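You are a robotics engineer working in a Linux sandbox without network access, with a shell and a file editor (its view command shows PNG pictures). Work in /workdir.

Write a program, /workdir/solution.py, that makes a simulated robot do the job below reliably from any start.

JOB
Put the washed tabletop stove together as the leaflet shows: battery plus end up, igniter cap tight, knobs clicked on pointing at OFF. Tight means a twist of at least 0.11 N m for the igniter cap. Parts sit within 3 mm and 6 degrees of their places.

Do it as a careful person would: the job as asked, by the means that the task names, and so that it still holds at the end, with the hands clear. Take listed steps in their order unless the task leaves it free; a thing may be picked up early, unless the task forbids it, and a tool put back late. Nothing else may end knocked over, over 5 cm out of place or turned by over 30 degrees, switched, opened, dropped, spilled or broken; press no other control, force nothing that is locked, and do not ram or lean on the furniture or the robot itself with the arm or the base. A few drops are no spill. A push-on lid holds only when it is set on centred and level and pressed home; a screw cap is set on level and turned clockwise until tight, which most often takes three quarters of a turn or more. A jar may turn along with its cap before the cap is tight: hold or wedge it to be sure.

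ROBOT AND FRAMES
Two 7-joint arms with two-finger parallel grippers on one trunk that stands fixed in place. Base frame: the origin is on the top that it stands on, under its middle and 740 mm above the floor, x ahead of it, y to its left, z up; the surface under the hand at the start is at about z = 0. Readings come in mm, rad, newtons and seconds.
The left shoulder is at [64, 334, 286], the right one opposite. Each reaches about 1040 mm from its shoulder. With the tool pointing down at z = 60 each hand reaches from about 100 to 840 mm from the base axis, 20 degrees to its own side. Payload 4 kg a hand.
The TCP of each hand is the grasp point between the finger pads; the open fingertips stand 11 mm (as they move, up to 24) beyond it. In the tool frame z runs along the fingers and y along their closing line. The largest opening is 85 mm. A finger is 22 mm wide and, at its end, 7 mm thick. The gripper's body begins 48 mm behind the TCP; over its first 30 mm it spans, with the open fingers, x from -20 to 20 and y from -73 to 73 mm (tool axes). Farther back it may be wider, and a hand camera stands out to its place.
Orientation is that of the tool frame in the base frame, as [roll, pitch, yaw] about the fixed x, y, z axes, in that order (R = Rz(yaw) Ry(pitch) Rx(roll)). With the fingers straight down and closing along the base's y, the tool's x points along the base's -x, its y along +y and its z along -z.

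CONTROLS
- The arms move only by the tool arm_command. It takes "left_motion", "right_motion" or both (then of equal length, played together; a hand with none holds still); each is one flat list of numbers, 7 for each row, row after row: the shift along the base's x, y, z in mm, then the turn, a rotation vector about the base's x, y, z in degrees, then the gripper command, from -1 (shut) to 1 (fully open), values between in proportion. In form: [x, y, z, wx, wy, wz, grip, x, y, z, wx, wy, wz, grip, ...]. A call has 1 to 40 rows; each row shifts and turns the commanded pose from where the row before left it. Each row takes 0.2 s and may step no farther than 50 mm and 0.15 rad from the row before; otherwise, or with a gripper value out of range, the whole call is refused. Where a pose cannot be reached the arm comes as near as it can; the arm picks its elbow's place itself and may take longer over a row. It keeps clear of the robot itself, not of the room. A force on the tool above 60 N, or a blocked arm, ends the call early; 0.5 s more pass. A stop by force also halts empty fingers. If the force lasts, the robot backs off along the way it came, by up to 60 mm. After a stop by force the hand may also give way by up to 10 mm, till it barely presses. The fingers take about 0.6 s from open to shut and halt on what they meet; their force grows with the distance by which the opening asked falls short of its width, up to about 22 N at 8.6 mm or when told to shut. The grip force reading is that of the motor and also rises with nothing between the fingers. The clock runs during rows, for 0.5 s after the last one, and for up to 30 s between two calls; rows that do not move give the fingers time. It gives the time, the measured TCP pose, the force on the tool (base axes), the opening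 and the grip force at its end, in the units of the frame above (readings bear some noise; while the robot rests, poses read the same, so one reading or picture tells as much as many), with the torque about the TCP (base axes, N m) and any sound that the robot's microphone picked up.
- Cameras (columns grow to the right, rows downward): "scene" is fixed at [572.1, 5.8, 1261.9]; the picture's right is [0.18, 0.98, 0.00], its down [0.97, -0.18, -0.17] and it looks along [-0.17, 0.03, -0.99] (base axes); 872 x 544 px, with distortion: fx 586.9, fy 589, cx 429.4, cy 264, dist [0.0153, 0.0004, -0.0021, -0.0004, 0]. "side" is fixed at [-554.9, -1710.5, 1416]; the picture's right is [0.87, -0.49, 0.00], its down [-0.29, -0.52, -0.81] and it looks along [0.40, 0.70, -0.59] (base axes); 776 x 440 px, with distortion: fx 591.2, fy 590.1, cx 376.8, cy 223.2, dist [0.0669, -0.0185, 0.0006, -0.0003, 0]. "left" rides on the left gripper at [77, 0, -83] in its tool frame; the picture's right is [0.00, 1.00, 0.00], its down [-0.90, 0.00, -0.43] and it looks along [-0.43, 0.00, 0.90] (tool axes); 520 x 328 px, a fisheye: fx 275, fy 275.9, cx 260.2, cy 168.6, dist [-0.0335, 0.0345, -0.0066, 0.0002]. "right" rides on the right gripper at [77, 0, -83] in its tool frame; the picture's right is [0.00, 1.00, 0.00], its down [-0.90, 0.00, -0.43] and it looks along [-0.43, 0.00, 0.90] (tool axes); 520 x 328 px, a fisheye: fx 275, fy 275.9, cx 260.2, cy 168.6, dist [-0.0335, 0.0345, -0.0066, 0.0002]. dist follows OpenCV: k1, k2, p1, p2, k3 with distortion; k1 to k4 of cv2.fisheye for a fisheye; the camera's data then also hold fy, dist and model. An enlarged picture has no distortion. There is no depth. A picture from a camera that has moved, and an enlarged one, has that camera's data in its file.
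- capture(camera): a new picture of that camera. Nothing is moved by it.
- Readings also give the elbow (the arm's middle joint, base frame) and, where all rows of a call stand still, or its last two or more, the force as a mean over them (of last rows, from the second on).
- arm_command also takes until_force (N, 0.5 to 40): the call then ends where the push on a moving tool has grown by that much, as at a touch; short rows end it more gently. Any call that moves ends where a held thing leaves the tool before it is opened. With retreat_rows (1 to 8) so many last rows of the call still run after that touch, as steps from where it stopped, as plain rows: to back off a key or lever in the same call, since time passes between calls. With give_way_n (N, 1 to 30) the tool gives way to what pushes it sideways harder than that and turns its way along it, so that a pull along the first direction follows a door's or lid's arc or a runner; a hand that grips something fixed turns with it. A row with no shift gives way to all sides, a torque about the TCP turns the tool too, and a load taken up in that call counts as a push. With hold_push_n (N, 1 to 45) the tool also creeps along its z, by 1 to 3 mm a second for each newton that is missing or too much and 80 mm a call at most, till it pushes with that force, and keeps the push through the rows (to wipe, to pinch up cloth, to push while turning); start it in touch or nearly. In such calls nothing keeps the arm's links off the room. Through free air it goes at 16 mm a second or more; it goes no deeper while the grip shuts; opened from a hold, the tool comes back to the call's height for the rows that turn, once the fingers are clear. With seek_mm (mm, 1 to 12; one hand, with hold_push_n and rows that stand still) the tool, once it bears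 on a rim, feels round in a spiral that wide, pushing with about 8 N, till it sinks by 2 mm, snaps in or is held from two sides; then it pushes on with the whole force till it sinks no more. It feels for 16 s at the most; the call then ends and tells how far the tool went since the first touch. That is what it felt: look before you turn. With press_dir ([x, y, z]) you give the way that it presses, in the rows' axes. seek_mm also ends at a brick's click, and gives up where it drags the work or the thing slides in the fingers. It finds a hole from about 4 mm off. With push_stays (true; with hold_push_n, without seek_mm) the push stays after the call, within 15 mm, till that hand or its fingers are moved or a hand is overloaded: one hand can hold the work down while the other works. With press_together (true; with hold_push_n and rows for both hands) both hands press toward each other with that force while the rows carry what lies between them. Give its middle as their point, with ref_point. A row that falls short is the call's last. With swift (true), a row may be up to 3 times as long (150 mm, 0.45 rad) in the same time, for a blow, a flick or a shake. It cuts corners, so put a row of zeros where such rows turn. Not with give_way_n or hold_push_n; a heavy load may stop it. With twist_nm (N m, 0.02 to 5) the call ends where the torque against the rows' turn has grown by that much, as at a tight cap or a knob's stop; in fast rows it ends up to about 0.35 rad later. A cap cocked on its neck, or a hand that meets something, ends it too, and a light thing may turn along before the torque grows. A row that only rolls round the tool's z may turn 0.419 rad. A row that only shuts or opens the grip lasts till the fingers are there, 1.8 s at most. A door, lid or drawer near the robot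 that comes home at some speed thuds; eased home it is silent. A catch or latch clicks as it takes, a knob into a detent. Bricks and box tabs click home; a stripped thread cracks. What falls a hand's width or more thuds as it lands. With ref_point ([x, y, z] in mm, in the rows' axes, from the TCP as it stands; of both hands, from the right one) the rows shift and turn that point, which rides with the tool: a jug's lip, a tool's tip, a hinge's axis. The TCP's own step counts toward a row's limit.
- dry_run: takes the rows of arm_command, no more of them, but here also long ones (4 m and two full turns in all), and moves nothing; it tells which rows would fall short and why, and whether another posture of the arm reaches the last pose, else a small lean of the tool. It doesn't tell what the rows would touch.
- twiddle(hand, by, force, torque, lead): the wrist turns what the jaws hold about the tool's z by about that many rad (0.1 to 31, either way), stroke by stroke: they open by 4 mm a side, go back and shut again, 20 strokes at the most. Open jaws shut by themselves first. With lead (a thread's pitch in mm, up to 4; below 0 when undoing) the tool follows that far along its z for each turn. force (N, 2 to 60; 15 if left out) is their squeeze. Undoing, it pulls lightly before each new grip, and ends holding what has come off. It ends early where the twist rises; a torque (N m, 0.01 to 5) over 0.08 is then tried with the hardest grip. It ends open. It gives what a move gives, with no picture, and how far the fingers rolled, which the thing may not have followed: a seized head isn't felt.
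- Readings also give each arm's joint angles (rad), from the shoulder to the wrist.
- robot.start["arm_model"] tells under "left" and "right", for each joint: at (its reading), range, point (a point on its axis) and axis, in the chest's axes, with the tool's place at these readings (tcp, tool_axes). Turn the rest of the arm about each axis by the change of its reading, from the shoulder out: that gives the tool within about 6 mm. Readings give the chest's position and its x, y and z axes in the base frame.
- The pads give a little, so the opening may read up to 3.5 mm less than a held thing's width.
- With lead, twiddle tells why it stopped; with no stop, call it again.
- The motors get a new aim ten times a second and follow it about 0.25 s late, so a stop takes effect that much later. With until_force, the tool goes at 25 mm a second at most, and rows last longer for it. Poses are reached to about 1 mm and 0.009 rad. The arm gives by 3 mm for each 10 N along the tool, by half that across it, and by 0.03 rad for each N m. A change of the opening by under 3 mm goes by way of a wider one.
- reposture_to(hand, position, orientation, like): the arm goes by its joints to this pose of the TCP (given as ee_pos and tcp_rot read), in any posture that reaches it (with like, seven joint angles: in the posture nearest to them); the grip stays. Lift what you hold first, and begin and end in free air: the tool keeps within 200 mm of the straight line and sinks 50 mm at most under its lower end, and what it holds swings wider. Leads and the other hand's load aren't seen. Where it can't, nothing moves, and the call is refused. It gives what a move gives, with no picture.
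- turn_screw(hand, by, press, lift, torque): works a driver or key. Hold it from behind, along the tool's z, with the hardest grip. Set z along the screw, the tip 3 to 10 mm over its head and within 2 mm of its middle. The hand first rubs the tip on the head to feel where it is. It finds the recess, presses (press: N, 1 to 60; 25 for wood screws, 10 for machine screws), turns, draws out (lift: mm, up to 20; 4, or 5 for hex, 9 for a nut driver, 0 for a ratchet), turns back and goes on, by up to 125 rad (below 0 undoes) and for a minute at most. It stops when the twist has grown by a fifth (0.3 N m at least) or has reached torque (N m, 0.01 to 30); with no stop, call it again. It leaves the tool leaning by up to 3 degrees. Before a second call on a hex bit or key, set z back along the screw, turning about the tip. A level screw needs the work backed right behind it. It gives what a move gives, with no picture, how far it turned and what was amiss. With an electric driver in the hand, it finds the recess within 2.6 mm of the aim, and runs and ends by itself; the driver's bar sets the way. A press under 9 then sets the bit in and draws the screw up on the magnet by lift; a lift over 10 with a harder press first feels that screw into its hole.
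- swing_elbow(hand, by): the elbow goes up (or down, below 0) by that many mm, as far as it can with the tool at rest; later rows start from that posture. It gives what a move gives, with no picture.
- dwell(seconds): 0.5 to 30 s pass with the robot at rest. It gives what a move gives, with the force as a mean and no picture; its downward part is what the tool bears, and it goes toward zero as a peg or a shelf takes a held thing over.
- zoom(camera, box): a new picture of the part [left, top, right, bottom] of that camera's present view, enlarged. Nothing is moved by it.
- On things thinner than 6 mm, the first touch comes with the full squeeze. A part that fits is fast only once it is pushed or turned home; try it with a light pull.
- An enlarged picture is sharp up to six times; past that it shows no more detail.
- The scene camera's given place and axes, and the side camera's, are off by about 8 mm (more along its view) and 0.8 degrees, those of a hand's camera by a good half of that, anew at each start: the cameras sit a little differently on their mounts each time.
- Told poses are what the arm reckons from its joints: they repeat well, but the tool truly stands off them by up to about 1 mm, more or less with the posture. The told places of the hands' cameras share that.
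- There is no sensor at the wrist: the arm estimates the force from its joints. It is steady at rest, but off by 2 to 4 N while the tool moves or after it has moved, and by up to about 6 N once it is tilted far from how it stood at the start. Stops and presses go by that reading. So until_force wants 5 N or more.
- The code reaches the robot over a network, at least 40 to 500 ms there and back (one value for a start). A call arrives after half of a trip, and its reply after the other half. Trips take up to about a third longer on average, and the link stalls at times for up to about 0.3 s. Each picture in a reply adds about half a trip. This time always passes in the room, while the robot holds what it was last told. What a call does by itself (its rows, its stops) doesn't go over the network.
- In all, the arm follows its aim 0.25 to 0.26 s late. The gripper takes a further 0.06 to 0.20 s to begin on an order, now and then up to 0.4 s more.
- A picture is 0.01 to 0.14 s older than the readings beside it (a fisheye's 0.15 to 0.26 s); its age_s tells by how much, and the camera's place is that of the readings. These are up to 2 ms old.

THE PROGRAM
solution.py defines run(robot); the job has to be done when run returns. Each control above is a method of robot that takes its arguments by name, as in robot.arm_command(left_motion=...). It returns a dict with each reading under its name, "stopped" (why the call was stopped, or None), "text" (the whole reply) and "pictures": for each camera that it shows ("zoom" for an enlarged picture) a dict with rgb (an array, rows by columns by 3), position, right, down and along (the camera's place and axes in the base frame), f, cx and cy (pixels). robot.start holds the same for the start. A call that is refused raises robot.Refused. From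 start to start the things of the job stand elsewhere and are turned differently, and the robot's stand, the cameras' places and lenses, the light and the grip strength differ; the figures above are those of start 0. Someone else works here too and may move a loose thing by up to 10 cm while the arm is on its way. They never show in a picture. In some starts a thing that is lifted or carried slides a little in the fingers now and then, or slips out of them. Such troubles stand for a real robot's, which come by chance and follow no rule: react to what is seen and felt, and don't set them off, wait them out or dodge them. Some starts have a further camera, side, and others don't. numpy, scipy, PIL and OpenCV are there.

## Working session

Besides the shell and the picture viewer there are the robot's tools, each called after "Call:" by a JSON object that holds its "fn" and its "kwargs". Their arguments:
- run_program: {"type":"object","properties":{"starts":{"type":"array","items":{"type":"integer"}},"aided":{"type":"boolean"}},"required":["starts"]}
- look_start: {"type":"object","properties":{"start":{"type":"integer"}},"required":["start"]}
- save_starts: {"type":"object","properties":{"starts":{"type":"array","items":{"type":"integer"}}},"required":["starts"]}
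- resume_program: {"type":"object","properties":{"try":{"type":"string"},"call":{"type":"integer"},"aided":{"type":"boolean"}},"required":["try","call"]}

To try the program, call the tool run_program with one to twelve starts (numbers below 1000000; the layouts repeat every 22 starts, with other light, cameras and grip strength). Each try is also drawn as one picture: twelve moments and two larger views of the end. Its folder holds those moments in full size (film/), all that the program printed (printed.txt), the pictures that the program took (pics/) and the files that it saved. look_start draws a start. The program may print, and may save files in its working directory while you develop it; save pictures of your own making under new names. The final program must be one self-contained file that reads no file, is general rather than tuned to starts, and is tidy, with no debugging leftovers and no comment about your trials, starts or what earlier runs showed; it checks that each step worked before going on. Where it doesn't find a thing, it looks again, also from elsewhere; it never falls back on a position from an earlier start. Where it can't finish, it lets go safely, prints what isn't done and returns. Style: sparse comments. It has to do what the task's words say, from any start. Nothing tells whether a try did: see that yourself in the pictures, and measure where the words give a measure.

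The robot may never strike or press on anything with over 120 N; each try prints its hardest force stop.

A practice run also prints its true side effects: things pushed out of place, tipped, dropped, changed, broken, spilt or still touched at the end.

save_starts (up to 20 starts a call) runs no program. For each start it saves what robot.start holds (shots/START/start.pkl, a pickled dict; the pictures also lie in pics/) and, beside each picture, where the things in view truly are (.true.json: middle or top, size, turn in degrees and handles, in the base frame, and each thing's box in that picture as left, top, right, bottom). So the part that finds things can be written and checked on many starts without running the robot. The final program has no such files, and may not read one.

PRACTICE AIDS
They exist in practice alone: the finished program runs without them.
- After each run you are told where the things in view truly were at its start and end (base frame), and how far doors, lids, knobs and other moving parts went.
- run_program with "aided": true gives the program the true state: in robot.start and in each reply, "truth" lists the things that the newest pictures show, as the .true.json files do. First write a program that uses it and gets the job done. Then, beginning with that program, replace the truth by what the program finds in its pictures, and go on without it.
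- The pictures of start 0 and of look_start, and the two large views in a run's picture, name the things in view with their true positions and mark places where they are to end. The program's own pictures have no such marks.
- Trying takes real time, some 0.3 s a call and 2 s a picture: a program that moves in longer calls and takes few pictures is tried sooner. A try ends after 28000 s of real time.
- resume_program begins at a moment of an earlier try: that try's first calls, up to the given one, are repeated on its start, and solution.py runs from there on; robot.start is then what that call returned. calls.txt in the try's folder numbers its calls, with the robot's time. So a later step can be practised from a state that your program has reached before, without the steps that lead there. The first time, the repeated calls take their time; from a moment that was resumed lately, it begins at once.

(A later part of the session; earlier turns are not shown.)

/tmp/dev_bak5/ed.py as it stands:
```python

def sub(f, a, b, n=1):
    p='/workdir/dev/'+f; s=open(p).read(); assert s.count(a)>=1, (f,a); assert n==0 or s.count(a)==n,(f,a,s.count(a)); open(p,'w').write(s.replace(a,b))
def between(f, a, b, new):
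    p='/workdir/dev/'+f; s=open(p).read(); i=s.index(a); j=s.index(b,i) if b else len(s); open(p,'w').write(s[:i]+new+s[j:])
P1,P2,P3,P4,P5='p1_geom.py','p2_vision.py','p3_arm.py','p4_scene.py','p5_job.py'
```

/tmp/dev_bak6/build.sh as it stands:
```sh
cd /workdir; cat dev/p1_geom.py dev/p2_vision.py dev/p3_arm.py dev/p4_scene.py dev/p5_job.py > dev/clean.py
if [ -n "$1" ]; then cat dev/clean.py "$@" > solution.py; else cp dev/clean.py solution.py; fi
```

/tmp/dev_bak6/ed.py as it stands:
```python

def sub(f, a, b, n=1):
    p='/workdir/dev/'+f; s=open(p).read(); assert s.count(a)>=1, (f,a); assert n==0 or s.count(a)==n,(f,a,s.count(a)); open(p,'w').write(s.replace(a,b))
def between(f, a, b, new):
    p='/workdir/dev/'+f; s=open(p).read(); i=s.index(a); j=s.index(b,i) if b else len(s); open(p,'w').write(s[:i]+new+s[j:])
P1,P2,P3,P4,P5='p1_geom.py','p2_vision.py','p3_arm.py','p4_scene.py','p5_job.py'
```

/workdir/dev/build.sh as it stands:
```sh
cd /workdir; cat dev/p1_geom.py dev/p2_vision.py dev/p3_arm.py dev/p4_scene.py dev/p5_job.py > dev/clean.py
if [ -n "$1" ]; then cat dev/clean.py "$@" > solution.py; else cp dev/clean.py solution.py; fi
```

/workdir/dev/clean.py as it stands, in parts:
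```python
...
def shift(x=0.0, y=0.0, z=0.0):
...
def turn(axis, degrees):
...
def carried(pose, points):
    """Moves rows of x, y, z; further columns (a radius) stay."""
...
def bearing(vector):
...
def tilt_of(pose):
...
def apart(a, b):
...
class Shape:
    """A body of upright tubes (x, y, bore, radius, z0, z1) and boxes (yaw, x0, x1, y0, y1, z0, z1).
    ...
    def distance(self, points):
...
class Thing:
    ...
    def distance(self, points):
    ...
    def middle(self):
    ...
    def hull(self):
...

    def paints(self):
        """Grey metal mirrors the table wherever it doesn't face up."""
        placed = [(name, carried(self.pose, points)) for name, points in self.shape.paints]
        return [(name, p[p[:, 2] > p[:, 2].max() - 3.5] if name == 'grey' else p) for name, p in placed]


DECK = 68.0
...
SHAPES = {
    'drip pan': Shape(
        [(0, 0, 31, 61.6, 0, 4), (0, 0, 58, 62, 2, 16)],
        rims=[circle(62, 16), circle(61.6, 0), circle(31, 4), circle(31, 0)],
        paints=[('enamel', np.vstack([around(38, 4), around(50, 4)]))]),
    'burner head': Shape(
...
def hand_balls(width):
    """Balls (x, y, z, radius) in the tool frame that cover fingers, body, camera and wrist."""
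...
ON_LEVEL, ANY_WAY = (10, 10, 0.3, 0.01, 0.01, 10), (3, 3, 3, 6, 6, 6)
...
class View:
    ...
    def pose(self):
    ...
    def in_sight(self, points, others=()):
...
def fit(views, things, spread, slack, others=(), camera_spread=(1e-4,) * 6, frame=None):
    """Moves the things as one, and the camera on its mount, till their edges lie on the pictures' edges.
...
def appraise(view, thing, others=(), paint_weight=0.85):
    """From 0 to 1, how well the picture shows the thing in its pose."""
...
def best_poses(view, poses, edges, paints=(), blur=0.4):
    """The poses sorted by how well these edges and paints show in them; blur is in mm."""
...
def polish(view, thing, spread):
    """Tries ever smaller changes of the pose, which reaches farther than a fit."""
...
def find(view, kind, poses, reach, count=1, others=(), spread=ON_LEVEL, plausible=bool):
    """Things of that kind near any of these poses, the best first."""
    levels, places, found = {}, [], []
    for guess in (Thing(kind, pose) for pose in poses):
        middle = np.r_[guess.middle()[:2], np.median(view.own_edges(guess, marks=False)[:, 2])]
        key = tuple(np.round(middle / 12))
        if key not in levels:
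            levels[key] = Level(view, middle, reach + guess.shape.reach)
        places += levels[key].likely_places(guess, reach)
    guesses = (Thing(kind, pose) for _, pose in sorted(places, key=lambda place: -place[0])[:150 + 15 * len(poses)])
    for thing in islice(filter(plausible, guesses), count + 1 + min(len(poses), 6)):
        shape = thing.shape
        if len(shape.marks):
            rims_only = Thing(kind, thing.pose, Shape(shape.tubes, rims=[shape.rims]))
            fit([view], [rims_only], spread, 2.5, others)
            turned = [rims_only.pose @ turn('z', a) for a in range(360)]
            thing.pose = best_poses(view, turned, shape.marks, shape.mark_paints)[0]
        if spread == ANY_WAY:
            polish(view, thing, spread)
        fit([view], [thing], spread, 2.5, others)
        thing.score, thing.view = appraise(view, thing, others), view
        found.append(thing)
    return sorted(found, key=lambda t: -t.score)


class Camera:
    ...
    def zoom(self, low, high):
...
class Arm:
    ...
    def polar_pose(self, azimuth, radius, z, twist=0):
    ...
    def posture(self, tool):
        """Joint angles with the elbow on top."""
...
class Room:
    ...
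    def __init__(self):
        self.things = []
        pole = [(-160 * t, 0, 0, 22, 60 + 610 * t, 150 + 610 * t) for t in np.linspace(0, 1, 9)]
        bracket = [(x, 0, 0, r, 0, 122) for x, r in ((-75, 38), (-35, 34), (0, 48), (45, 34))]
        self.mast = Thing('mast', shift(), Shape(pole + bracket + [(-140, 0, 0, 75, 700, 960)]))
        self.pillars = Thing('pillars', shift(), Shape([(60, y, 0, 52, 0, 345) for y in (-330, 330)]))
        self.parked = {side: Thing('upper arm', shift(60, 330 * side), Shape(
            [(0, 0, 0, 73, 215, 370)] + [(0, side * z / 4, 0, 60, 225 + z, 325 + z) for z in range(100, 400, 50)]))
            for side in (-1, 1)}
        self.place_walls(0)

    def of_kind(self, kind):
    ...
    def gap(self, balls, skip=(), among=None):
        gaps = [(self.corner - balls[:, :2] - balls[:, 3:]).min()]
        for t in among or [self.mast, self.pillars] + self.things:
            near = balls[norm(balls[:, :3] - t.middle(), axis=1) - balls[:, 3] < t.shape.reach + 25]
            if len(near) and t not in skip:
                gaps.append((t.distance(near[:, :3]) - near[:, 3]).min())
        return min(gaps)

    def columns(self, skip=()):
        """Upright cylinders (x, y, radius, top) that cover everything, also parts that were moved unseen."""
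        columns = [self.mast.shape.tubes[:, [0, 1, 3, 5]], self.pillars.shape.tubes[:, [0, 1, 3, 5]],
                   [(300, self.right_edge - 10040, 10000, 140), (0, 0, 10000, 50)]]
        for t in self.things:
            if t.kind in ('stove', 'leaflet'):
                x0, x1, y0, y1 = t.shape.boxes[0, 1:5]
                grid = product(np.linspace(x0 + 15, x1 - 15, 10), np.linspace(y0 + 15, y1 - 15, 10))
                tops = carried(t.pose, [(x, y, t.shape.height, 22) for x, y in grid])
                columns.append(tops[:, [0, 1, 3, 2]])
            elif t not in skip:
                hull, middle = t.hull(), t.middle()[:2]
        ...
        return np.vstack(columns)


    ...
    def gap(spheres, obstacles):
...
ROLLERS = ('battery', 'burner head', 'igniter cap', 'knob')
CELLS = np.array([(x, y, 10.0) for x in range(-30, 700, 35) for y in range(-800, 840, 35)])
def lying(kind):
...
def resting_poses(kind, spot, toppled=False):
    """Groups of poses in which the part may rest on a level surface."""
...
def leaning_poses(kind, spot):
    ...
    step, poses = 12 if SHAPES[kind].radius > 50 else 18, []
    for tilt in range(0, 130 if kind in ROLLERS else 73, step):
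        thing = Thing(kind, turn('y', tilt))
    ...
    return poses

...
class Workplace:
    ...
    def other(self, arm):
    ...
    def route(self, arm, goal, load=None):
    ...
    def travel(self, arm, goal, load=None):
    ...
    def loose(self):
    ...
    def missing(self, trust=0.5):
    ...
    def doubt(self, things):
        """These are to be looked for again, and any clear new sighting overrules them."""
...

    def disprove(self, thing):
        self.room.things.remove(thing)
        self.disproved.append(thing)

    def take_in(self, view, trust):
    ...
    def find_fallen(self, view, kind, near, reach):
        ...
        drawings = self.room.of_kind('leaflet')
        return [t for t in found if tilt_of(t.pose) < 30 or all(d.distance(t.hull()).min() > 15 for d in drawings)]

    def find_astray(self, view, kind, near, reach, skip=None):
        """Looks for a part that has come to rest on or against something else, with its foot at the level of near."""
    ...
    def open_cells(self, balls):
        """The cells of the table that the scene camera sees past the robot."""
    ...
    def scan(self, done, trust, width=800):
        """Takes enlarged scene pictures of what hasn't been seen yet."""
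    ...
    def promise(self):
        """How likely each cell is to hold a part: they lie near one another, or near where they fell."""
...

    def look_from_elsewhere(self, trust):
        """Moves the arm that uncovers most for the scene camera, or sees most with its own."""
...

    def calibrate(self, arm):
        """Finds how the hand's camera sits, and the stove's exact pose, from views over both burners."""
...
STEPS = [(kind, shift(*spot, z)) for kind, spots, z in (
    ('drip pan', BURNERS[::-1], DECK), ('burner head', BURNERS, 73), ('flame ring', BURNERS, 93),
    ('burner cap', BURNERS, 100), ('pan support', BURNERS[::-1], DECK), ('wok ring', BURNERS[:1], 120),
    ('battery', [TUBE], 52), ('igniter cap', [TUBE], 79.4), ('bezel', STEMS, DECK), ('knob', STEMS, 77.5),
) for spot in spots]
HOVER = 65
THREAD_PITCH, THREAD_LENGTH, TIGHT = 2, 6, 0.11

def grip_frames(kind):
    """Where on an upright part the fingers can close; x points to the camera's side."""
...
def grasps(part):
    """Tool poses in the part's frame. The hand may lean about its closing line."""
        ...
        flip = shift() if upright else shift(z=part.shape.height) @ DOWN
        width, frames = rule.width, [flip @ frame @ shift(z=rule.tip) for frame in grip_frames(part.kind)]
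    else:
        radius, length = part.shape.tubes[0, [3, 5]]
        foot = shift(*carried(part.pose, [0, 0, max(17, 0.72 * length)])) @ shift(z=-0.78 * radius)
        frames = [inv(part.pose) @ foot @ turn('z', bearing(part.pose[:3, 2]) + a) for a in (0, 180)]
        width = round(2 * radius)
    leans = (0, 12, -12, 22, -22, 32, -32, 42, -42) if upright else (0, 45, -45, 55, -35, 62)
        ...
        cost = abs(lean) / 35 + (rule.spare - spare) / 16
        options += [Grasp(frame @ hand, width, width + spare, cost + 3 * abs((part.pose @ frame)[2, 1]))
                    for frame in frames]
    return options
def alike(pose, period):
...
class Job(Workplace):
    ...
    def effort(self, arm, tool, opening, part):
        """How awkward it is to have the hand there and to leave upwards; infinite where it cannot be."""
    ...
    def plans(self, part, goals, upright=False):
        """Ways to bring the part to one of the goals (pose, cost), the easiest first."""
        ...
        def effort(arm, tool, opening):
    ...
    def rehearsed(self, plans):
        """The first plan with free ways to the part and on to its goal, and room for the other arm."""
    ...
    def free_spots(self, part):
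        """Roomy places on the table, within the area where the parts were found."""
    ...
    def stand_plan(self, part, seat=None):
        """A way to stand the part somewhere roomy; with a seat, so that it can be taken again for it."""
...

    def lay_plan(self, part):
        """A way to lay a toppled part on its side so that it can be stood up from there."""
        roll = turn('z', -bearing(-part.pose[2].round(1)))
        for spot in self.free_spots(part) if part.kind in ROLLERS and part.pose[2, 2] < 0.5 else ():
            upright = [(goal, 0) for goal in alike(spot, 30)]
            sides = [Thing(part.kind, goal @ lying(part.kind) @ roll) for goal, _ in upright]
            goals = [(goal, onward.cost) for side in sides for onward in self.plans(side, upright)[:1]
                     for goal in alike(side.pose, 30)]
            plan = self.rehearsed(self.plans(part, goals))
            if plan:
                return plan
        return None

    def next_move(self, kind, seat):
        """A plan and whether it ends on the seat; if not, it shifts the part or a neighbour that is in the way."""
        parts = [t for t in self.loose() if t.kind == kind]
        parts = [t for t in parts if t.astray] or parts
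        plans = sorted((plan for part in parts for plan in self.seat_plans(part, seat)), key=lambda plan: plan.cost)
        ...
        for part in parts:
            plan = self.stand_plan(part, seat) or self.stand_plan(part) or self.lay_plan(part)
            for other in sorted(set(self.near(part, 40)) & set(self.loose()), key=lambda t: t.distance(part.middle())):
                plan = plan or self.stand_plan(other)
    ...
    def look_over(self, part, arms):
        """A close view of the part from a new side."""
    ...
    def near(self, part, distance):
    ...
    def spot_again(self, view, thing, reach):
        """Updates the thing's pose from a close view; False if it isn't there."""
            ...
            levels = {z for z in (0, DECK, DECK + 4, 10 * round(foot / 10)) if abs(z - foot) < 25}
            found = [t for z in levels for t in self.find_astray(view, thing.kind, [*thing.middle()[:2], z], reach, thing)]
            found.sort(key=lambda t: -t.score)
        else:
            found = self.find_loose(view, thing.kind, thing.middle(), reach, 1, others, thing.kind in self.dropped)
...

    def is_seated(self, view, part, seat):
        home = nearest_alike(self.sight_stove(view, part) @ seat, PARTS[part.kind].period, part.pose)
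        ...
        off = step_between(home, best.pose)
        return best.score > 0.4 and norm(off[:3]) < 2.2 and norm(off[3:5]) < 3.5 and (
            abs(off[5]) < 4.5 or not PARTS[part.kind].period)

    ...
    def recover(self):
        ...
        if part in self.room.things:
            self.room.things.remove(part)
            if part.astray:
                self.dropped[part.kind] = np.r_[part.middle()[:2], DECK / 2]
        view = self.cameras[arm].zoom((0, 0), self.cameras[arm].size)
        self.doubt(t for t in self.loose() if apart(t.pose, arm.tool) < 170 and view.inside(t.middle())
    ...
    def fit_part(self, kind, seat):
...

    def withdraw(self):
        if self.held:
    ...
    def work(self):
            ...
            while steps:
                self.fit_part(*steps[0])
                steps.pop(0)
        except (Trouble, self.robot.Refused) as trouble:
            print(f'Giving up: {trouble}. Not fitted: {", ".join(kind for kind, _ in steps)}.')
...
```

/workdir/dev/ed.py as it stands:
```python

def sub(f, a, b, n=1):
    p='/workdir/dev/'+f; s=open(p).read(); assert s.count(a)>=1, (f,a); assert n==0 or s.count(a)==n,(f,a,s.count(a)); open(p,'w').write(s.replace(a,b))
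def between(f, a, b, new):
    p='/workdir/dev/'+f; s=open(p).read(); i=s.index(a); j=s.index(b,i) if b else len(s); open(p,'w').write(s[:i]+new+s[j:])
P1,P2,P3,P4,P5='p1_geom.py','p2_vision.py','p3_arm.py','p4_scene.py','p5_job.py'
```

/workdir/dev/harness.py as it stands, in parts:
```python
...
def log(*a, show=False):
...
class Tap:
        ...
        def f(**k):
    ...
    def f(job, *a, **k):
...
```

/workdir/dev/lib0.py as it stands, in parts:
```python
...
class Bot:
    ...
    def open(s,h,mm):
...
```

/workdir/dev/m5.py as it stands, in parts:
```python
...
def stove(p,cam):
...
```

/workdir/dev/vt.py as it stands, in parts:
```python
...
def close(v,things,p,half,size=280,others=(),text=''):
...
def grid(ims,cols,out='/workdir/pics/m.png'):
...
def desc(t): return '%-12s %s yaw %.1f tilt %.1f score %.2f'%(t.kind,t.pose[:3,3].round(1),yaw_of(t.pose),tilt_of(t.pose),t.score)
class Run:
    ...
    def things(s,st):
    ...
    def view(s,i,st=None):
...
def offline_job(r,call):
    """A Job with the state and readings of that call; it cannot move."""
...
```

View /workdir/pics/m.png

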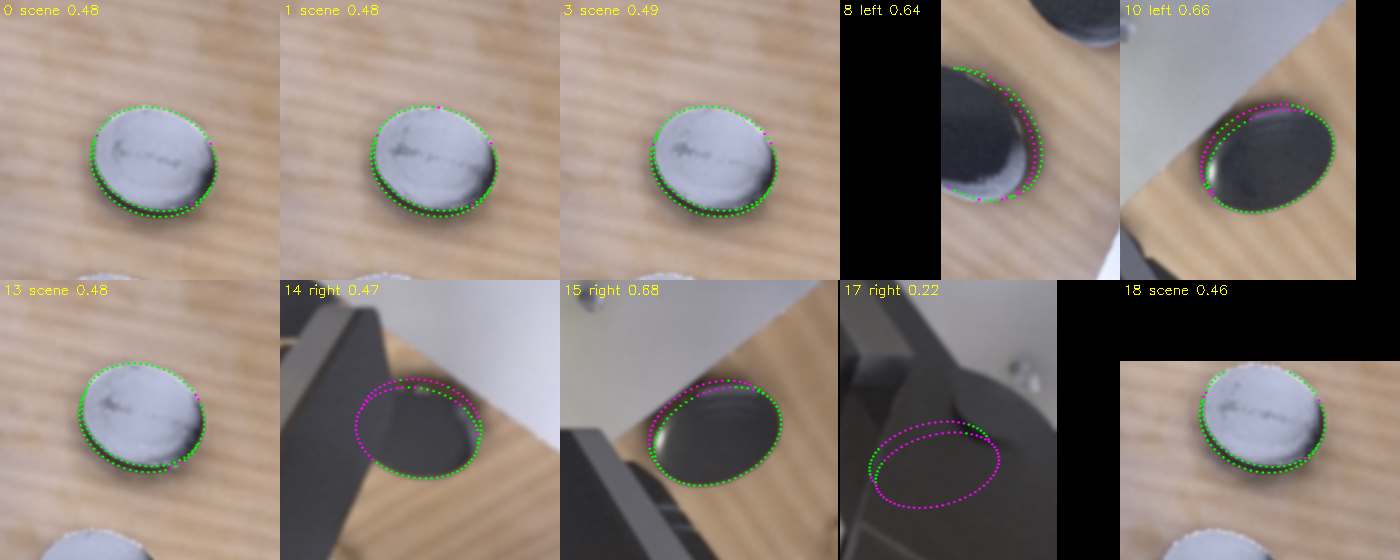

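```bash
cd /workdir; cat dev/dt.py; grep -E "FORCED|lies" runs/025_start70/log.txt runs/024*/log.txt runs/02[0-3]*/log.txt runs/019*/log.txt runs/027*/log.txt | cut -c1-190; python3 - <<'E'
exec(open('/workdir/dev/vt.py').read())
r=Run('025_start70');ims=[]
for i in range(len(r.pics)):
    tr=[x for x in r.pics[i][4] or [] if x['name']=='drip pan' and x.get('tilt',0)>30]
    if tr:
        v=r.view(i);p=np.array(tr[0]['centre'])
        if v.in_sight(p[None])[0] and len(ims)<15: ims.append(close(v,[],p,110,text='%d %s'%(i,v.camera.name)))
print(tr);grid(ims,5)
E
```

```text
exec(open('/workdir/dev/vt.py').read());exec(open('/workdir/dev/dc.py').read())
for ci,(r,n,kind,pics) in enumerate(c for p in sys.argv[1].split(',') for c in drop_cases(p)):
    if ci%2!=int(sys.argv[2]) or (sys.argv[3:] and not any(a in kind for a in sys.argv[3:])) or not pics: continue
    r.files=sorted(glob.glob(r.dir+'/pics/*zoom.png'),key=lambda f:int(f.split('/')[-1].split('_')[0]))
    lies=[l for l in open(r.dir+'/log.txt') if l.split()[:1]==[str(n+2)] and 'lies' in l][0].split('lies')[1].strip().replace('.0','')
    out='';spot=np.array([l for l in open(r.dir+'/log.txt') if l.split()[:1]==[str(n)] and 'FORCED' in l][0].split('[')[1].strip(']\n').split(),float);spot=carried([t for t in r.things(pics[0]['state']) if t.kind=='stove'][0].pose,spot)*[1,1,0]+[40,-50,34]#[(k,x) for _,k,x in r.d['tape'][:n] if any('motion' in a for a in k)][-1];spot=np.r_[x[1][('left' if 'left_motion' in x[0] else 'right')+'_ee_pos'][:2],34]+[30,-30,0]
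    job=offline_job(r,pics[0]['n']+1);k=0
    for i in range(pics[0]['pic'],pics[-1]['pic']+1):
        v=r.view(i,pics[0]['state']);job.room.things[:]=old=r.things(pics[0]['state']);job.stove=job.room.of_kind('stove')[0];job.dropped={kind:spot}
        job.missing=lambda trust=.5:[x for x in Job.missing(job,trust) if x==kind]
        if v.camera.name=='scene': v.camera=job.scene
        if k>3: continue
        k+=1;t0=time.time();job.take_in(v,.5)
        out+=' #%d%s %.0fs '%(i,v.camera.name[0],time.time()-t0)+' '.join('%s t%.0f s%.2f'%(t.middle().round().astype(int),tilt_of(t.pose),t.score) for t in job.room.things if all(o.kind!=t.kind or apart(o.pose,t.pose)>8 for o in old))+' |'
    print('==',r.dir[-2:],n,kind,lies,'\n  ',out,flush=True)
runs/025_start70/log.txt: 40   106 FORCED DROP drip pan [170.2 127.4 110. ]
runs/025_start70/log.txt: 42   106    lies [([289.0, 333.0, 8.0], 0), ([450.0, 54.0, 59.0], 68)]
runs/025_start70/log.txt:254  1480 TROUBLE something lies where the knob was to be set down
runs/025_start70/log.txt:278  1543 TROUBLE something lies where the knob was to be set down
runs/025_start70/log.txt:302  1605 TROUBLE something lies where the knob was to be set down
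runs/025_start70/log.txt:337  1690 TROUBLE something lies where the knob was to be set down
runs/025_start70/log.txt:361  1750 TROUBLE something lies where the knob was to be set down
runs/025_start70/log.txt:385  1810 TROUBLE something lies where the knob was to be set down
runs/025_start70/log.txt:409  1868 TROUBLE something lies where the knob was to be set down
runs/025_start70/log.txt:433  1931 TROUBLE something lies where the knob was to be set down
runs/024_start48/log.txt: 74   143 FORCED DROP burner head [ 103.4 -113.7  110. ]
runs/024_start48/log.txt: 76   143    lies [([169.0, -585.0, 13.0], 0), ([440.0, -333.0, 13.0], 180)]
runs/024_start51/log.txt: 50   114 FORCED DROP drip pan [-72.5  73.9 110. ]
runs/024_start51/log.txt: 52   114    lies [([182.0, 659.0, 8.0], 0), ([343.0, 235.0, 88.0], 12)]
runs/024_start54/log.txt: 36    74 FORCED DROP drip pan [-137.7   30.6  110.1]
runs/024_start54/log.txt: 38    74    lies [([214.0, 710.0, 8.0], 0), ([357.0, 352.0, 91.0], 15)]
runs/024_start54/log.txt: 73   192 FORCED DROP drip pan [-163.2   44.4  110. ]
runs/024_start54/log.txt: 75   192    lies [([370.0, 378.0, 87.0], 13), ([357.0, 110.0, 76.0], 0)]
runs/024_start54/log.txt:189   638 FORCED DROP burner head [209.9  91.  110. ]
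runs/024_start54/log.txt:191   638    lies [([424.0, -109.0, 26.0], 90), ([357.0, 321.0, 86.0], 0)]
runs/024_start54/log.txt:265  1058 FORCED DROP battery [137.2 -26.7 110. ]
runs/024_start54/log.txt:267  1058    lies [([259.0, 55.0, 75.0], 90)]
runs/024_start54/log.txt:351  1344 FORCED DROP bezel [191.4 -80.9 110.1]
runs/024_start54/log.txt:353  1344    lies [([248.0, 25.0, 73.0], 0), ([237.0, 321.0, 73.0], 0)]
runs/024_start58/log.txt: 88   156 FORCED DROP burner head [  80.1 -107.9  111.6]
runs/024_start58/log.txt: 90   156    lies [([356.0, 301.0, 86.0], 0), ([220.0, 113.0, 85.0], 11)]
runs/024_start58/log.txt:122   230 FORCED DROP flame ring [132.8  26.6 116. ]
runs/024_start58/log.txt:124   230    lies [([286.0, -289.0, 7.0], 0), ([271.0, -105.0, 7.0], 0)]
runs/024_start58/log.txt:234   427 FORCED DROP wok ring [132.4  87.  146.1]
runs/024_start58/log.txt:236   427    lies [([430.0, 67.0, 108.0], 32)]
runs/024_start58/log.txt:413   960 FORCED DROP knob [ 104.9 -110.   110. ]
runs/024_start58/log.txt:415   960    lies [([145.0, -216.0, 14.0], 0)]
runs/020_start30/log.txt: 70   130 FORCED DROP burner head [177.2 -17.1 110. ]
runs/020_start30/log.txt: 72   130    lies [([30.0, -99.0, 13.0], 0), ([331.0, 39.0, 88.0], 18)]
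runs/020_start30/log.txt:102   191 FORCED DROP burner head [213.3 -90.  110. ]
runs/020_start30/log.txt:104   191    lies [([264.0, -78.0, 13.0], 180), ([379.0, 325.0, 86.0], 0)]
runs/020_start30/log.txt:241   569 FORCED DROP battery [170.8  67.8 110. ]
runs/020_start30/log.txt:243   569    lies [([417.0, 49.0, 93.0], 0)]
runs/020_start30/log.txt:295   714 FORCED DROP bezel [ 116.3 -116.8  110. ]
runs/020_start30/log.txt:297   714    lies [([259.0, 325.0, 73.0], 0), ([193.0, 103.0, 5.0], 180)]
runs/020_start30/log.txt:342   803 FORCED DROP knob [167.7 -97.5 110. ]
runs/020_start30/log.txt:344   803    lies [([259.0, 325.0, 91.0], 0)]
runs/020_start33/log.txt: 64   134 FORCED DROP burner head [ 129.2 -107.5  110. ]
runs/020_start33/log.txt: 66   134    lies [([131.0, -454.0, 13.0], 0), ([238.0, -113.0, 85.0], 13)]
runs/020_start33/log.txt:116   252 FORCED DROP flame ring [132.1  87.9 116. ]
runs/020_start33/log.txt:118   252    lies [([77.0, 68.0, 7.0], 0), ([444.0, -130.0, 85.0], 26)]
runs/020_start33/log.txt:148   316 FORCED DROP flame ring [  16.5 -119.7  110. ]
runs/020_start33/log.txt:150   316    lies [([113.0, -40.0, 7.0], 0), ([390.0, 114.0, 100.0], 0)]
runs/020_start33/log.txt:218   457 FORCED DROP pan support [-208.     5.8  130. ]
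runs/020_start33/log.txt:220   457    lies [([293.0, 328.0, 30.0], 0), ([371.0, 254.0, 74.0], 51)]
runs/020_start33/log.txt:312   797 FORCED DROP battery [154.2 -18.4 110. ]
runs/020_start33/log.txt:314   797    lies [([328.0, -143.0, 93.0], 0)]
runs/020_start33/log.txt:356   967 FORCED DROP bezel [192.7 -32.6 110. ]
runs/020_start33/log.txt:358   967    lies [([376.0, -474.0, 5.0], 0), ([207.0, -370.0, 5.0], 0)]
runs/020_start40/log.txt: 35    85 FORCED DROP drip pan [-209.8   87.6  110.1]
runs/020_start40/log.txt: 37    85    lies [([421.0, 15.0, 76.0], 0), ([452.0, 311.0, 8.0], 0)]
runs/020_start40/log.txt: 90   203 FORCED DROP burner head [168.  -15.6 110. ]
runs/020_start40/log.txt: 92   203    lies [([136.0, -457.0, 13.0], 0), ([281.0, -354.0, 89.0], 21)]
runs/020_start40/log.txt:120   269 FORCED DROP burner head [179.3 -22.2 110. ]
runs/020_start40/log.txt:122   269    lies [([277.0, -362.0, 81.0], 0), ([354.0, -83.0, 86.0], 0)]
runs/020_start40/log.txt:188   432 FORCED DROP burner cap [-11.7  73.6 124. ]
runs/020_start40/log.txt:190   432    lies [([385.0, -472.0, 6.0], 0), ([386.0, -177.0, 74.0], 0)]
runs/020_start40/log.txt:220   500 FORCED DROP burner cap [195.5  65.2 124. ]
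runs/020_start40/log.txt:222   500    lies [([364.0, -386.0, 74.0], 0), ([355.0, -83.0, 106.0], 0)]
runs/020_start40/log.txt:412  1018 FORCED DROP knob [156.8  47.7 145.6]
runs/020_start40/log.txt:414  1018    lies [([363.0, -696.0, 14.0], 0)]
runs/020_start41/log.txt: 68   128 FORCED DROP burner head [ 159.3 -112.   110. ]
runs/020_start41/log.txt: 70   128    lies [([254.0, -36.0, 81.0], 0), ([107.0, -37.0, 13.0], 0)]
runs/020_start41/log.txt:112   206 FORCED DROP flame ring [205.2 -29.8 113.9]
runs/020_start41/log.txt:114   206    lies [([338.0, -82.0, 75.0], 0), ([237.0, -245.0, 7.0], 0)]
runs/020_start41/log.txt:172   312 FORCED DROP burner cap [199.2  32.4 124. ]
runs/020_start41/log.txt:174   312    lies [([390.0, 229.0, 106.0], 0), ([402.0, -75.0, 74.0], 0)]
runs/020_start41/log.txt:232   418 FORCED DROP pan support [-193.5   10.8  130. ]
runs/020_start41/log.txt:234   418    lies [([317.0, 406.0, 61.0], 30), ([395.0, 20.0, 98.0], 0)]
runs/020_start41/log.txt:646  1695 FORCED DROP knob [ -62.3 -116.   110. ]
runs/020_start41/log.txt:648  1695    lies [([244.0, 184.0, 82.0], 0)]
runs/027_start48/log.txt: 72   151 FORCED DROP burner head [ 104.1 -113.   110. ]
runs/027_start48/log.txt: 74   151    lies [([169.0, -585.0, 13.0], 0), ([419.0, -326.0, 13.0], 180)]
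runs/027_start48/log.txt:106   268 TROUBLE something lies where the burner head was to be set down
runs/027_start51/log.txt: 76   174 FORCED DROP burner head [192.  -44.1 111.2]
runs/027_start51/log.txt: 78   174    lies [([6.0, -94.0, 13.0], 0), ([245.0, -37.0, 81.0], 0)]
runs/027_start51/log.txt:107   280 FORCED DROP burner head [185.4 -38.3 113.1]
runs/027_start51/log.txt:109   280    lies [([251.0, -29.0, 81.0], 0), ([296.0, 265.0, 86.0], 0)]
runs/027_start51/log.txt:188   503 FORCED DROP burner cap [218.8  39.2 110. ]
runs/027_start51/log.txt:190   503    lies [([295.0, 265.0, 106.0], 0), ([346.0, -177.0, 6.0], 0)]
[]
```

View /workdir/pics/m.png

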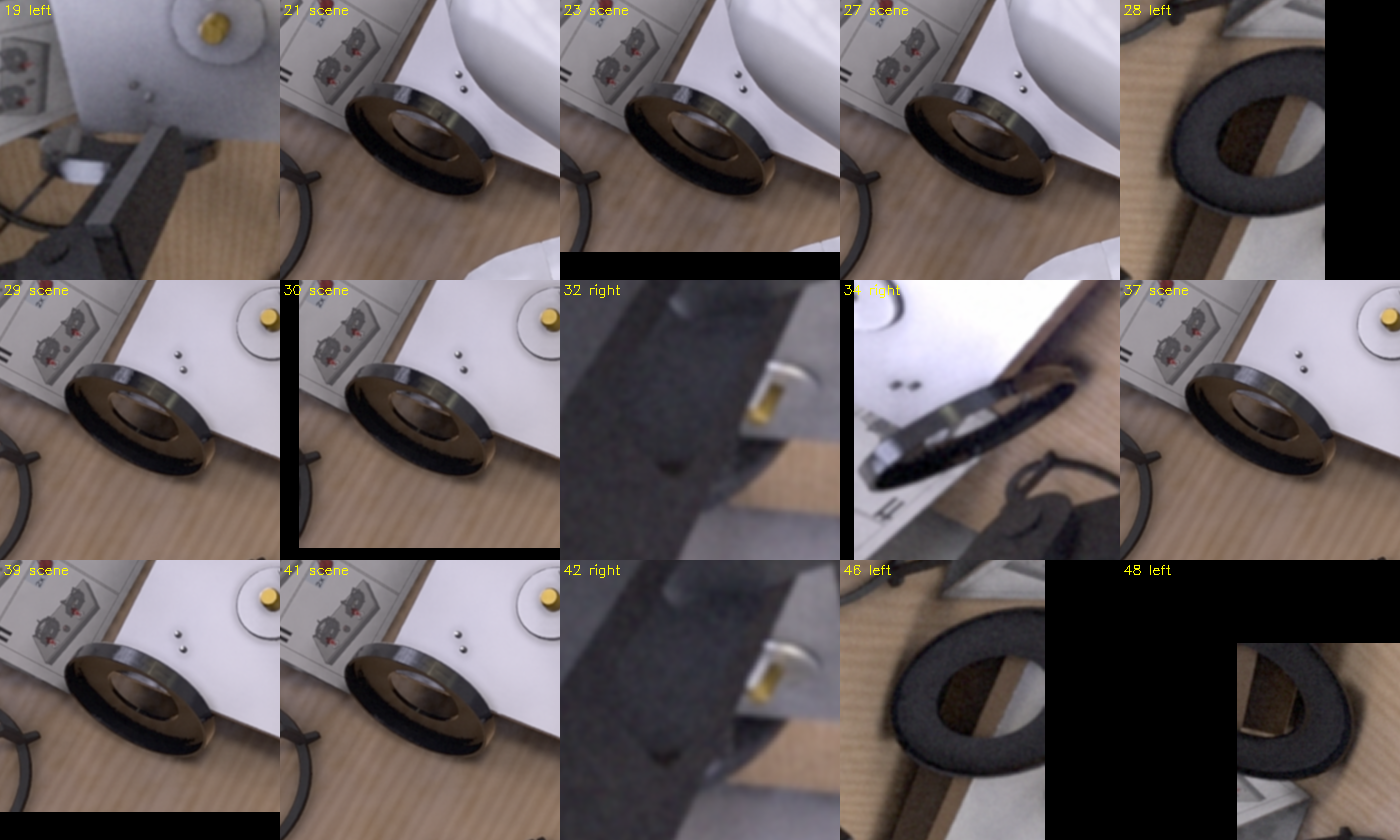

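```bash
cd /workdir; cat > /tmp/a.py <<'E'
exec(open('/workdir/dev/vt.py').read())
r=Run('025_start70');ims=[]
v=r.view(29);print([x for x in v.truth if x['name']=='drip pan'])
job=offline_job(r,r.pics[29][0]+1);others=[t for t in job.room.things if t.score>0]
for i in (29,21,28,34):
    v=r.view(i);best=[]
    for a in range(0,360,20):
      for tl in (68,112):
        t=Thing('drip pan',shift(450,54,59)@turn('z',a)@turn('y',tl)@shift(z=-8));polish(v,t,ANY_WAY);fit([v],[t],ANY_WAY,2.5,others);t.score=appraise(v,t,others,0);best.append(t)
    t=max(best,key=lambda t:t.score);print(i,desc(t),t.middle(),t.pose[:3,2],'paint',appraise(v,t,others),'gaps',[(o.kind,o.distance(t.hull()).min().round(1)) for o in others if o.distance(t.hull()).min()<25],t.hull()[:,2].min())
    ims.append(close(v,[t],t.middle(),100,others=others))
    t0=time.time();f=job.find_astray(v,'drip pan',np.array([420,90,0.]),150);print('   found',[desc(x) for x in f[:2]],time.time()-t0)
grid(ims,4)
E
python3 /tmp/a.py
```

```text
[{'name': 'drip pan', 'centre': [289.0, 333.0, 8.0], 'size': [124.0, 124.0, 16.0], 'yaw': 165.0, 'tilt': 0, 'foot_top_z': [0.0, 16.0]}, {'name': 'drip pan', 'centre': [450.0, 54.0, 59.0], 'size': [124.0, 124.0, 16.0], 'yaw': -24.0, 'tilt': 68, 'foot_top_z': [-24.0, 143.0]}]
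29 drip pan     [451.9  46.2  51.1] yaw -267.9 tilt 67.8 score 0.77 [451.76  53.62  54.16] [-0.02  0.93  0.38] paint 0.23548768754085092 gaps [('stove', np.float64(-0.1))] -5.863653863308031
   found ['drip pan     [502.2 -48.   54.7] yaw -4.0 tilt 67.2 score 0.54', 'drip pan     [499.6 -32.1  61.3] yaw -1.4 tilt 67.4 score 0.51'] 9.046422243118286
21 drip pan     [451.9  46.2  51.2] yaw -267.9 tilt 67.6 score 0.84 [451.78  53.62  54.29] [-0.02  0.92  0.38] paint 0.3361815483738047 gaps [('stove', np.float64(-0.1))] -5.660913929892793
   found ['drip pan     [501.3 -18.7  57.9] yaw -5.8 tilt 67.4 score 0.35', 'drip pan     [501.8 -15.9  59.4] yaw -1.8 tilt 65.5 score 0.30'] 7.290186882019043
28 drip pan     [451.6  44.3  56.2] yaw 73.4 tilt 52.0 score 0.80 [453.55  50.27  61.08] [0.24 0.75 0.62] paint 0.7976739802760279 gaps [('stove', np.float64(10.3))] 7.617482162142885
   found ['drip pan     [450.8  42.3  52.9] yaw 55.6 tilt 37.2 score 0.76', 'drip pan     [451.   43.5  54.4] yaw 57.3 tilt 39.6 score 0.74'] 6.91491961479187
34 drip pan     [449.8  50.   56.1] yaw 85.5 tilt 68.1 score 0.72 [449.69  57.43  59.03] [-0.01  0.93  0.37] paint 0.7193483940934707 gaps [('stove', np.float64(4.7))] -0.9760658307307537
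   found ['drip pan     [453.1  49.7  54.5] yaw -266.5 tilt 68.1 score 0.66', 'drip pan     [463.8  48.7  49.7] yaw 89.9 tilt 67.8 score 0.65'] 7.782252788543701
```

```bash
cd /workdir; cat > /tmp/e.py <<'E'
exec(open('/workdir/dev/ed.py').read())
# space kept free while a fallen part is unfound
sub(P3,"        self.things = []\n","        self.things, self.unsafe = [], []\n")
sub(P3,"[self.mast, self.pillars] + self.things:","[self.mast, self.pillars] + self.things + self.unsafe:")
sub(P3,"""        for t in self.things:
            if t.kind in ('stove', 'leaflet'):""","""        for t in self.things + self.unsafe:
            if t.kind in ('stove', 'leaflet'):""")
between(P4,"    def look_from_elsewhere(","    def calibrate(",'''    def look_from_elsewhere(self, trust, with_scene):
        """Moves the arm that uncovers most for the scene camera, or sees most with its own."""
        wanted, options = self.unseen * self.promise(), []
        height = max([230] + [t.shape.height + 30 for t in self.room.unsafe])
        for arm, azimuth, radius, twist in product(self.arms, range(-90, 91, 15), (350, 480), (0, -140, 140)):
            tool = arm.polar_pose(arm.side * azimuth, radius, height, twist)
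            balls = [arm.balls(arm.posture(tool)), self.other(arm).balls()]
            pixels = self.cameras[arm].pixels(CELLS, tool) / self.cameras[arm].size
            own = ((pixels > [0.16, 0.42]) & (pixels < [0.84, 0.92])).all(1) & (arm in self.calibrated)
            gain = wanted @ (own | (with_scene & self.open_cells(balls)))
            options.append((gain * (1 - abs(twist) / 700), wanted @ own, own, arm, tool))
        for gain, own_gain, own, arm, tool in sorted(options, key=lambda option: -option[0]):
            if gain > 0.3 and self.room.gap(carried(tool, hand_balls(85))) > 10 and self.route(arm, tool):
                arm.width = 85
                self.travel(arm, tool)
                if own_gain > 0.3:
                    self.take_in(self.cameras[arm].zoom((0, 70), self.cameras[arm].size), trust)
                    self.unseen &= ~own | (with_scene & self.open_cells([arm.balls() for arm in self.arms]))
                return True
        return False

    def sweep(self, done, trust, width=0):
        """Goes over the whole table once; without a width for the scene pictures, with the hand cameras alone."""
        for _ in range(8):
            if width:
                self.scan(done, trust, width)
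            if done() or not self.look_from_elsewhere(trust, width > 0):
                break
        self.unseen[:] |= not done()
        return done()

    def survey(self, done):
        """Searches till done. A part that fell may stand on edge on the stove, so the hands keep above that."""
        sizes = [2 * SHAPES[kind].radius for kind in self.missing() if kind in self.dropped]
        self.room.unsafe = [Thing('stove', self.stove.pose, Shape(boxes=[(0, -210, 210, -125, 125, 0, DECK + size)]))
                            for size in sizes]
        try:
            if self.sweep(done, 0.6, 800) or self.sweep(done, 0.6):
                return True
            self.disproved = []
            self.dropped.update(dict.fromkeys(self.missing() if self.stove else ()))
            self.doubt(self.loose())
            return self.sweep(done, 0.5, 560)
        finally:
            self.room.unsafe = []

''')
sub(P4,"all(d.distance(t.hull()).min() > 15 for d in drawings)]","all(d.distance(t.middle()) > 40 for d in drawings)]")
sub(P4,"range(0, 130 if kind in ROLLERS else 73, step)","range(0, 130 if kind in ROLLERS else 91, step)")
between(P1,"    def paints(self):","\n\nDECK =",'''    def paints(self):
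        """Grey metal and enamel mirror the table wherever they don't face up."""
        placed = [(name, carried(self.pose, points)) for name, points in self.shape.paints
                  if name != 'enamel' or self.pose[2, 2] > 0.6]
        return [(name, p[p[:, 2] > p[:, 2].max() - 3.5] if name == 'grey' else p) for name, p in placed]
''')
sub(P2,"""            thing.pose = best_poses(view, turned, shape.marks, shape.mark_paints)[0]
""","""            on_upper_face = np.r_[1, 1, thing.pose[2, 2] > -0.9, 1, 1, 1]
            thing.pose = best_poses(view, turned, shape.marks * on_upper_face, shape.mark_paints)[0]
""")
sub(P5,"""        foot = shift(*carried(part.pose, [0, 0, max(17, 0.72 * length)])) @ shift(z=-0.78 * radius)
        frames = [inv(part.pose) @ foot @ turn('z', bearing(part.pose[:3, 2]) + a) for a in (0, 180)]
""","""        foot = shift(*carried(part.pose, [0, 0, max(17, 0.72 * length)])) @ turn('z', bearing(part.pose[:3, 2]))
        frames = [(inv(part.pose) @ foot @ shift(along, 0, -0.78 * radius) @ turn('z', a), along / 5)
                  for along, a in product((0, 6), (0, 180))]
""")
sub(P5,"[flip @ frame @ shift(z=rule.tip) for frame in grip_frames(part.kind)]","[(flip @ frame @ shift(z=rule.tip), 0) for frame in grip_frames(part.kind)]")
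sub(P5,"""cost + 3 * abs((part.pose @ frame)[2, 1]))
                    for frame in frames]""","""cost + extra + 3 * abs((part.pose @ frame)[2, 1]))
                    for frame, extra in frames]""")
between(P5,"    def lay_plan(","    def next_move(",'''    def lay_plan(self, part):
        """A way to lay a toppled part on its side so that it can be stood up from there.

        A burner head rolls off unless its notch is at the top or at the bottom.
        """
        roll, unbalance = turn('z', -bearing(-part.pose[2].round(1))), 4 * (part.kind == 'burner head')
        for spot in self.free_spots(part) if part.kind in ROLLERS and part.pose[2, 2] < 0.5 else ():
            upright = [(goal, 0) for goal in alike(spot, 30)]
            sides = [Thing(part.kind, goal @ lying(part.kind) @ roll) for goal, _ in upright]
            goals = [(goal, onward.cost + unbalance * abs(goal[2, 0])) for side in sides
                     for onward in self.plans(side, upright)[:1] for goal in alike(side.pose, 30)]
            plan = self.rehearsed(self.plans(part, goals))
            if plan:
                return plan
        return None

''')
sub(P5,"""            found = [t for z in levels for t in self.find_astray(view, thing.kind, [*thing.middle()[:2], z], reach, thing)]
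""","""            found = [t for z in levels
                     for t in self.find_astray(view, thing.kind, [*thing.middle()[:2], z], reach, thing)]
""")
sub(P5,"    def is_seated(self, view, part, seat):","    def is_seated(self, view, part, seat, mm=2.2, degrees=4.5):")
sub(P5,"""norm(off[:3]) < 2.2 and norm(off[3:5]) < 3.5 and (
            abs(off[5]) < 4.5 or""","""norm(off[:3]) < mm and norm(off[3:5]) < degrees - 1 and (
            abs(off[5]) < degrees or""")
sub(P5,"""            self.room.things.remove(part)
            if part.astray:
                self.dropped[part.kind] = np.r_[part.middle()[:2], DECK / 2]
""","""            self.forget(part, fallen=part.astray)
""")
sub(P4,"""    def disprove(self, thing):
        self.room.things.remove(thing)
""","""    def forget(self, thing, fallen=False):
        self.room.things.remove(thing)
        if fallen:
            self.dropped[thing.kind] = np.r_[thing.middle()[:2], DECK / 2]

    def disprove(self, thing):
        self.forget(thing)
""")
sub(P5,"    def withdraw(self):",'''    def still_seated(self, part, seat):
        home = part.pose
        try:
            return any(self.is_seated(self.look_over(part, self.calibrated), part, seat, 3, 6) for _ in range(3))
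        except Trouble:
            return True
        finally:
            part.pose = home

    def knocked_off(self):
        """The steps to do again because a falling part has unseated one that only rests on its place."""
        steps, covered = [], []
        for kind, seat in (step for step in STEPS[::-1] if step[0] in RESTING):
            for part in self.room.of_kind(kind):
                if part.fitted and apart(part.pose, self.stove.pose @ seat) < 5 and part not in covered:
                    if not self.still_seated(part, seat):
                        self.forget(part, fallen=True)
                        steps.insert(0, (kind, seat))
                    elif kind == 'burner cap':
                        covered += self.near(part, 0)
        return steps

    def withdraw(self):''')
sub(P5,"""                self.fit_part(*steps[0])
                steps.pop(0)
""","""                kind, seat = steps[0]
                self.fit_part(kind, seat)
                steps[:1] = self.knocked_off() if kind in self.dropped else []
""")
sub(P5,"HOVER = 65\n","RESTING = ('flame ring', 'burner cap', 'pan support', 'wok ring')\nHOVER = 65\n")
E
python3 /tmp/e.py; cat > /tmp/a.py <<'E'
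exec(open('/workdir/dev/vt.py').read())
r=Run('034_start104')
job=offline_job(r,144)
t0=time.time();p,f=job.next_move('burner head',STEPS[3][1]);print(p.arm.name,desc(p.part),p.cost,f,time.time()-t0)
v=r.view(29);job=offline_job(r,79);job.dropped={'burner head':None}
part=min(job.room.of_kind('burner head'),key=lambda t:norm(t.middle()[:2]-[190,-180]))
print(job.spot_again(v,part,22),desc(part),bearing(part.pose[:3,0]),'true 47')
t0=time.time();p=job.lay_plan(part);print(p.arm.name,p.cost,p.goal,time.time()-t0)
for nm in ('027_start48','024_start48'):
    r=Run(nm)
    for c in r.d['cases']:
        tr=[x for x in c['truth'] if x['name']=='burner head' and x['tilt']==180]
        if c['fn']=='spot_again' and tr:
            v=r.view(c['pic']);f=find(v,'burner head',resting_poses('burner head',shift(*tr[0]['centre'][:2]),True)[1],20)
            if f: print(nm,c['pic'],f[0].score,bearing(f[0].pose[:3,0]),tr[0]['yaw'])
E
python3 /tmp/a.py
```

```text
left burner head  [353.4 -11.5  25.5] yaw -116.8 tilt 90.2 score 0.73 4.0228244193052465 False 3.5602264404296875
True burner head  [ 190.9 -179.7   25.3] yaw -134.0 tilt 180.0 score 0.68 45.99390265195993 true 47
left 7.0225865522704805 [[  0.75  -0.43  -0.5  431.25]
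 [ -0.43   0.25  -0.87 -54.17]
 [  0.5    0.87   0.    25.9 ]
 [  0.     0.     0.     1.  ]] 2.6599769592285156
027_start48 30 0.9264036243160566 -61.011100325129526 -61.0
027_start48 35 0.8489610640178049 -61.008030485432585 -61.0
027_start48 36 0.9151214145033562 -61.00000098960782 -61.0
024_start48 28 0.8732269592867553 66.99639040416831 -41.0
024_start48 95 0.2215770362362043 85.00085490954294 -41.0
```

```bash
cd /workdir; cat > /tmp/e.py <<'E'
exec(open('/workdir/dev/ed.py').read())
sub(P5,"4 * (part.kind == 'burner head')","2.5 * (part.kind == 'burner head')")
sub(P5,"unbalance * abs(goal[2, 0])) for","unbalance * min(1 + goal[2, 1], 4 * abs(goal[2, 0]))) for")
E
python3 /tmp/e.py; python3 /tmp/a.py | head -6
cat > dev/x.py <<'E'

def experiment(job):
    job.work()
    if len(job.loose()) == 0:
        log('FINAL INSPECTION', [k for k, _ in job.knocked_off()], show=True); job.withdraw()
E
bash dev/build.sh dev/harness.py dev/x.py; grep -n "self.unseen\[:\]" dev/clean.py; (timeout 500 python3 dev/su.py 2>&1 | tail -3) & head -30 dev/su.py; wait
```

```text
left burner head  [353.4 -11.5  25.5] yaw -116.8 tilt 90.2 score 0.73 4.0228244193052465 False 3.4946470260620117
True burner head  [ 190.9 -179.7   25.3] yaw -134.0 tilt 180.0 score 0.68 45.99390265195993 true 47
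left 9.687650061731574 [[  0.75  -0.43  -0.5  431.25]
 [ -0.43   0.25  -0.87 -54.17]
 [  0.5    0.87   0.    25.9 ]
 [  0.     0.     0.     1.  ]] 2.6450016498565674
1267:        self.unseen[:] |= not done()
1850:                self.unseen[:] = True
import sys,os,time;sys.path.insert(0,'/workdir/dev')
from mock import *
m=load('/workdir/dev/clean.py');np.set_printoptions(precision=2,suppress=True,linewidth=170)
N={'tabletop stove':'stove','knob bezel':'bezel','stove knob':'knob'}
class Done(Exception): pass
count=[0]
def zoom(s,*a): count[0]+=1
def find(*a,**k): return []
m.Camera.zoom=zoom;m.find=find
ns=sorted(map(int,os.listdir('/workdir/shots')))
for n in (ns[int(sys.argv[1][1:])::2] if sys.argv[1][0]=='h' else map(int,sys.argv[1:])):
    r=Mock(m,n);s=m.Job(r);q0=[a.joints.round(1) for a in s.arms]
    for t in r.start['truth']: s.room.things.append(m.Thing(N.get(t['name'],t['name']),m.shift(*t['centre'][:2])@m.turn('z',t['yaw'])))
    st=s.stove=s.room.of_kind('stove')[0];back=m.carried(st.pose,st.shape.marks[:,:3])[:,0].max()
    s.room.things.append(m.Thing('leaflet',m.shift(max(back+25,520),st.pose[1,3])@m.turn('y',-60)));s.room.place_walls(0)
    out=[]
    try:
        s.untangle();u=r.repos
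        for a in s.arms:
            count[0]=0;s.calibrate(a);out.append(count[0]);s.room.place_walls(25)
    except m.Trouble as e: out.append(str(e))
    if out!=[4,4] or r.least<15: print(n,n%22,out,'untangled',u,'least %d'%r.least,*q0,flush=True)
    for n in (ns[int(sys.argv[1][1:])::2] if sys.argv[1][0]=='h' else map(int,sys.argv[1:])):
                                             ~~~~~~~~^^^
IndexError: list index out of range
```

```bash
cd /workdir; cat > /tmp/a.py <<'E'
exec(open('/workdir/dev/vt.py').read())
r=Run('034_start104')
v=r.view(29);job=offline_job(r,79);job.dropped={'burner head':None}
part=min(job.room.of_kind('burner head'),key=lambda t:norm(t.middle()[:2]-[190,-180]))
job.spot_again(v,part,22)
print('notch bearing',bearing(-part.pose[:3,1]))
for arm in job.arms:
    print(arm.name,sorted({(int(bearing(-(part.pose@g.tool)[:3,2])),int(180-tilt_of(part.pose@g.tool))) for g in grasps(part) if tilt_of(part.pose@g.tool)<140 and job.effort(arm,part.pose@g.tool,g.opening,part)<np.inf}))
print([s[:2,3] for s in job.free_spots(part)])
fs=job.free_spots(part)
for s in fs:
    job.free_spots=lambda p:[s]
    p=job.lay_plan(part);print(s[:2,3],p and (p.arm.name,p.cost,p.goal[2,:3],p.goal[:2,2]))
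E
python3 /tmp/a.py
```

```text
notch bearing 135.99390265275323
left [(-29, 45), (-14, 45), (-14, 55), (0, 45), (0, 55), (0, 62)]
right [(-14, 45), (0, 45), (90, 44), (105, 44)]
[array([145.,  40.]), array([425., -65.]), array([215., -65.]), array([ 460., -170.]), array([355., 635.]), array([145., 215.])]
[145.  40.] None
[425. -65.] ('left', np.float64(9.687650061731574), array([0.5 , 0.87, 0.  ]), array([-0.5 , -0.87]))
[215. -65.] None
[ 460. -170.] ('right', np.float64(4.520914753011361), array([ 0.87, -0.5 ,  0.  ]), array([ 0.5 , -0.87]))
[355. 635.] ('left', np.float64(8.056334478783402), array([0.87, 0.5 , 0.  ]), array([-0.87,  0.5 ]))
[145. 215.] None
```

```bash
cd /workdir; cat > /tmp/e.py <<'E'
exec(open('/workdir/dev/ed.py').read())
between(P5,"        roll, unbalance =","    def next_move(",'''        roll, unbalance, goals = turn('z', -bearing(-part.pose[2].round(1))), 2.5 * (part.kind == 'burner head'), []
        for spot in self.free_spots(part):
            upright = [(goal, 0) for goal in alike(spot, 30)]
            sides = [Thing(part.kind, goal @ lying(part.kind) @ roll) for goal, _ in upright]
            goals += [(goal, onward.cost + unbalance * min(1 + goal[2, 1], 4 * abs(goal[2, 0]))) for side in sides
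                      for onward in self.plans(side, upright)[:1] for goal in alike(side.pose, 30)]
        return self.rehearsed(self.plans(part, goals))

''')
sub(P5,"""            plan = self.stand_plan(part, seat) or self.stand_plan(part) or self.lay_plan(part)
""","""            toppled = kind in ROLLERS and part.pose[2, 2] < 0.5
            plan = self.stand_plan(part, seat) or self.stand_plan(part) or (toppled and self.lay_plan(part))
""")
E
python3 /tmp/e.py; sed -i '/^fs=/,$d' /tmp/a.py; echo "t0=time.time();p=job.lay_plan(part);print(p.arm.name,p.cost,p.goal,time.time()-t0)" >> /tmp/a.py; python3 /tmp/a.py | tail -4; bash dev/build.sh dev/harness.py dev/x.py
```

```text
right 4.520914753011361 [[  -0.43   -0.75    0.5   453.75]
 [  -0.25   -0.43   -0.87 -159.17]
 [   0.87   -0.5     0.     25.9 ]
 [   0.      0.      0.      1.  ]] 6.64418888092041
```

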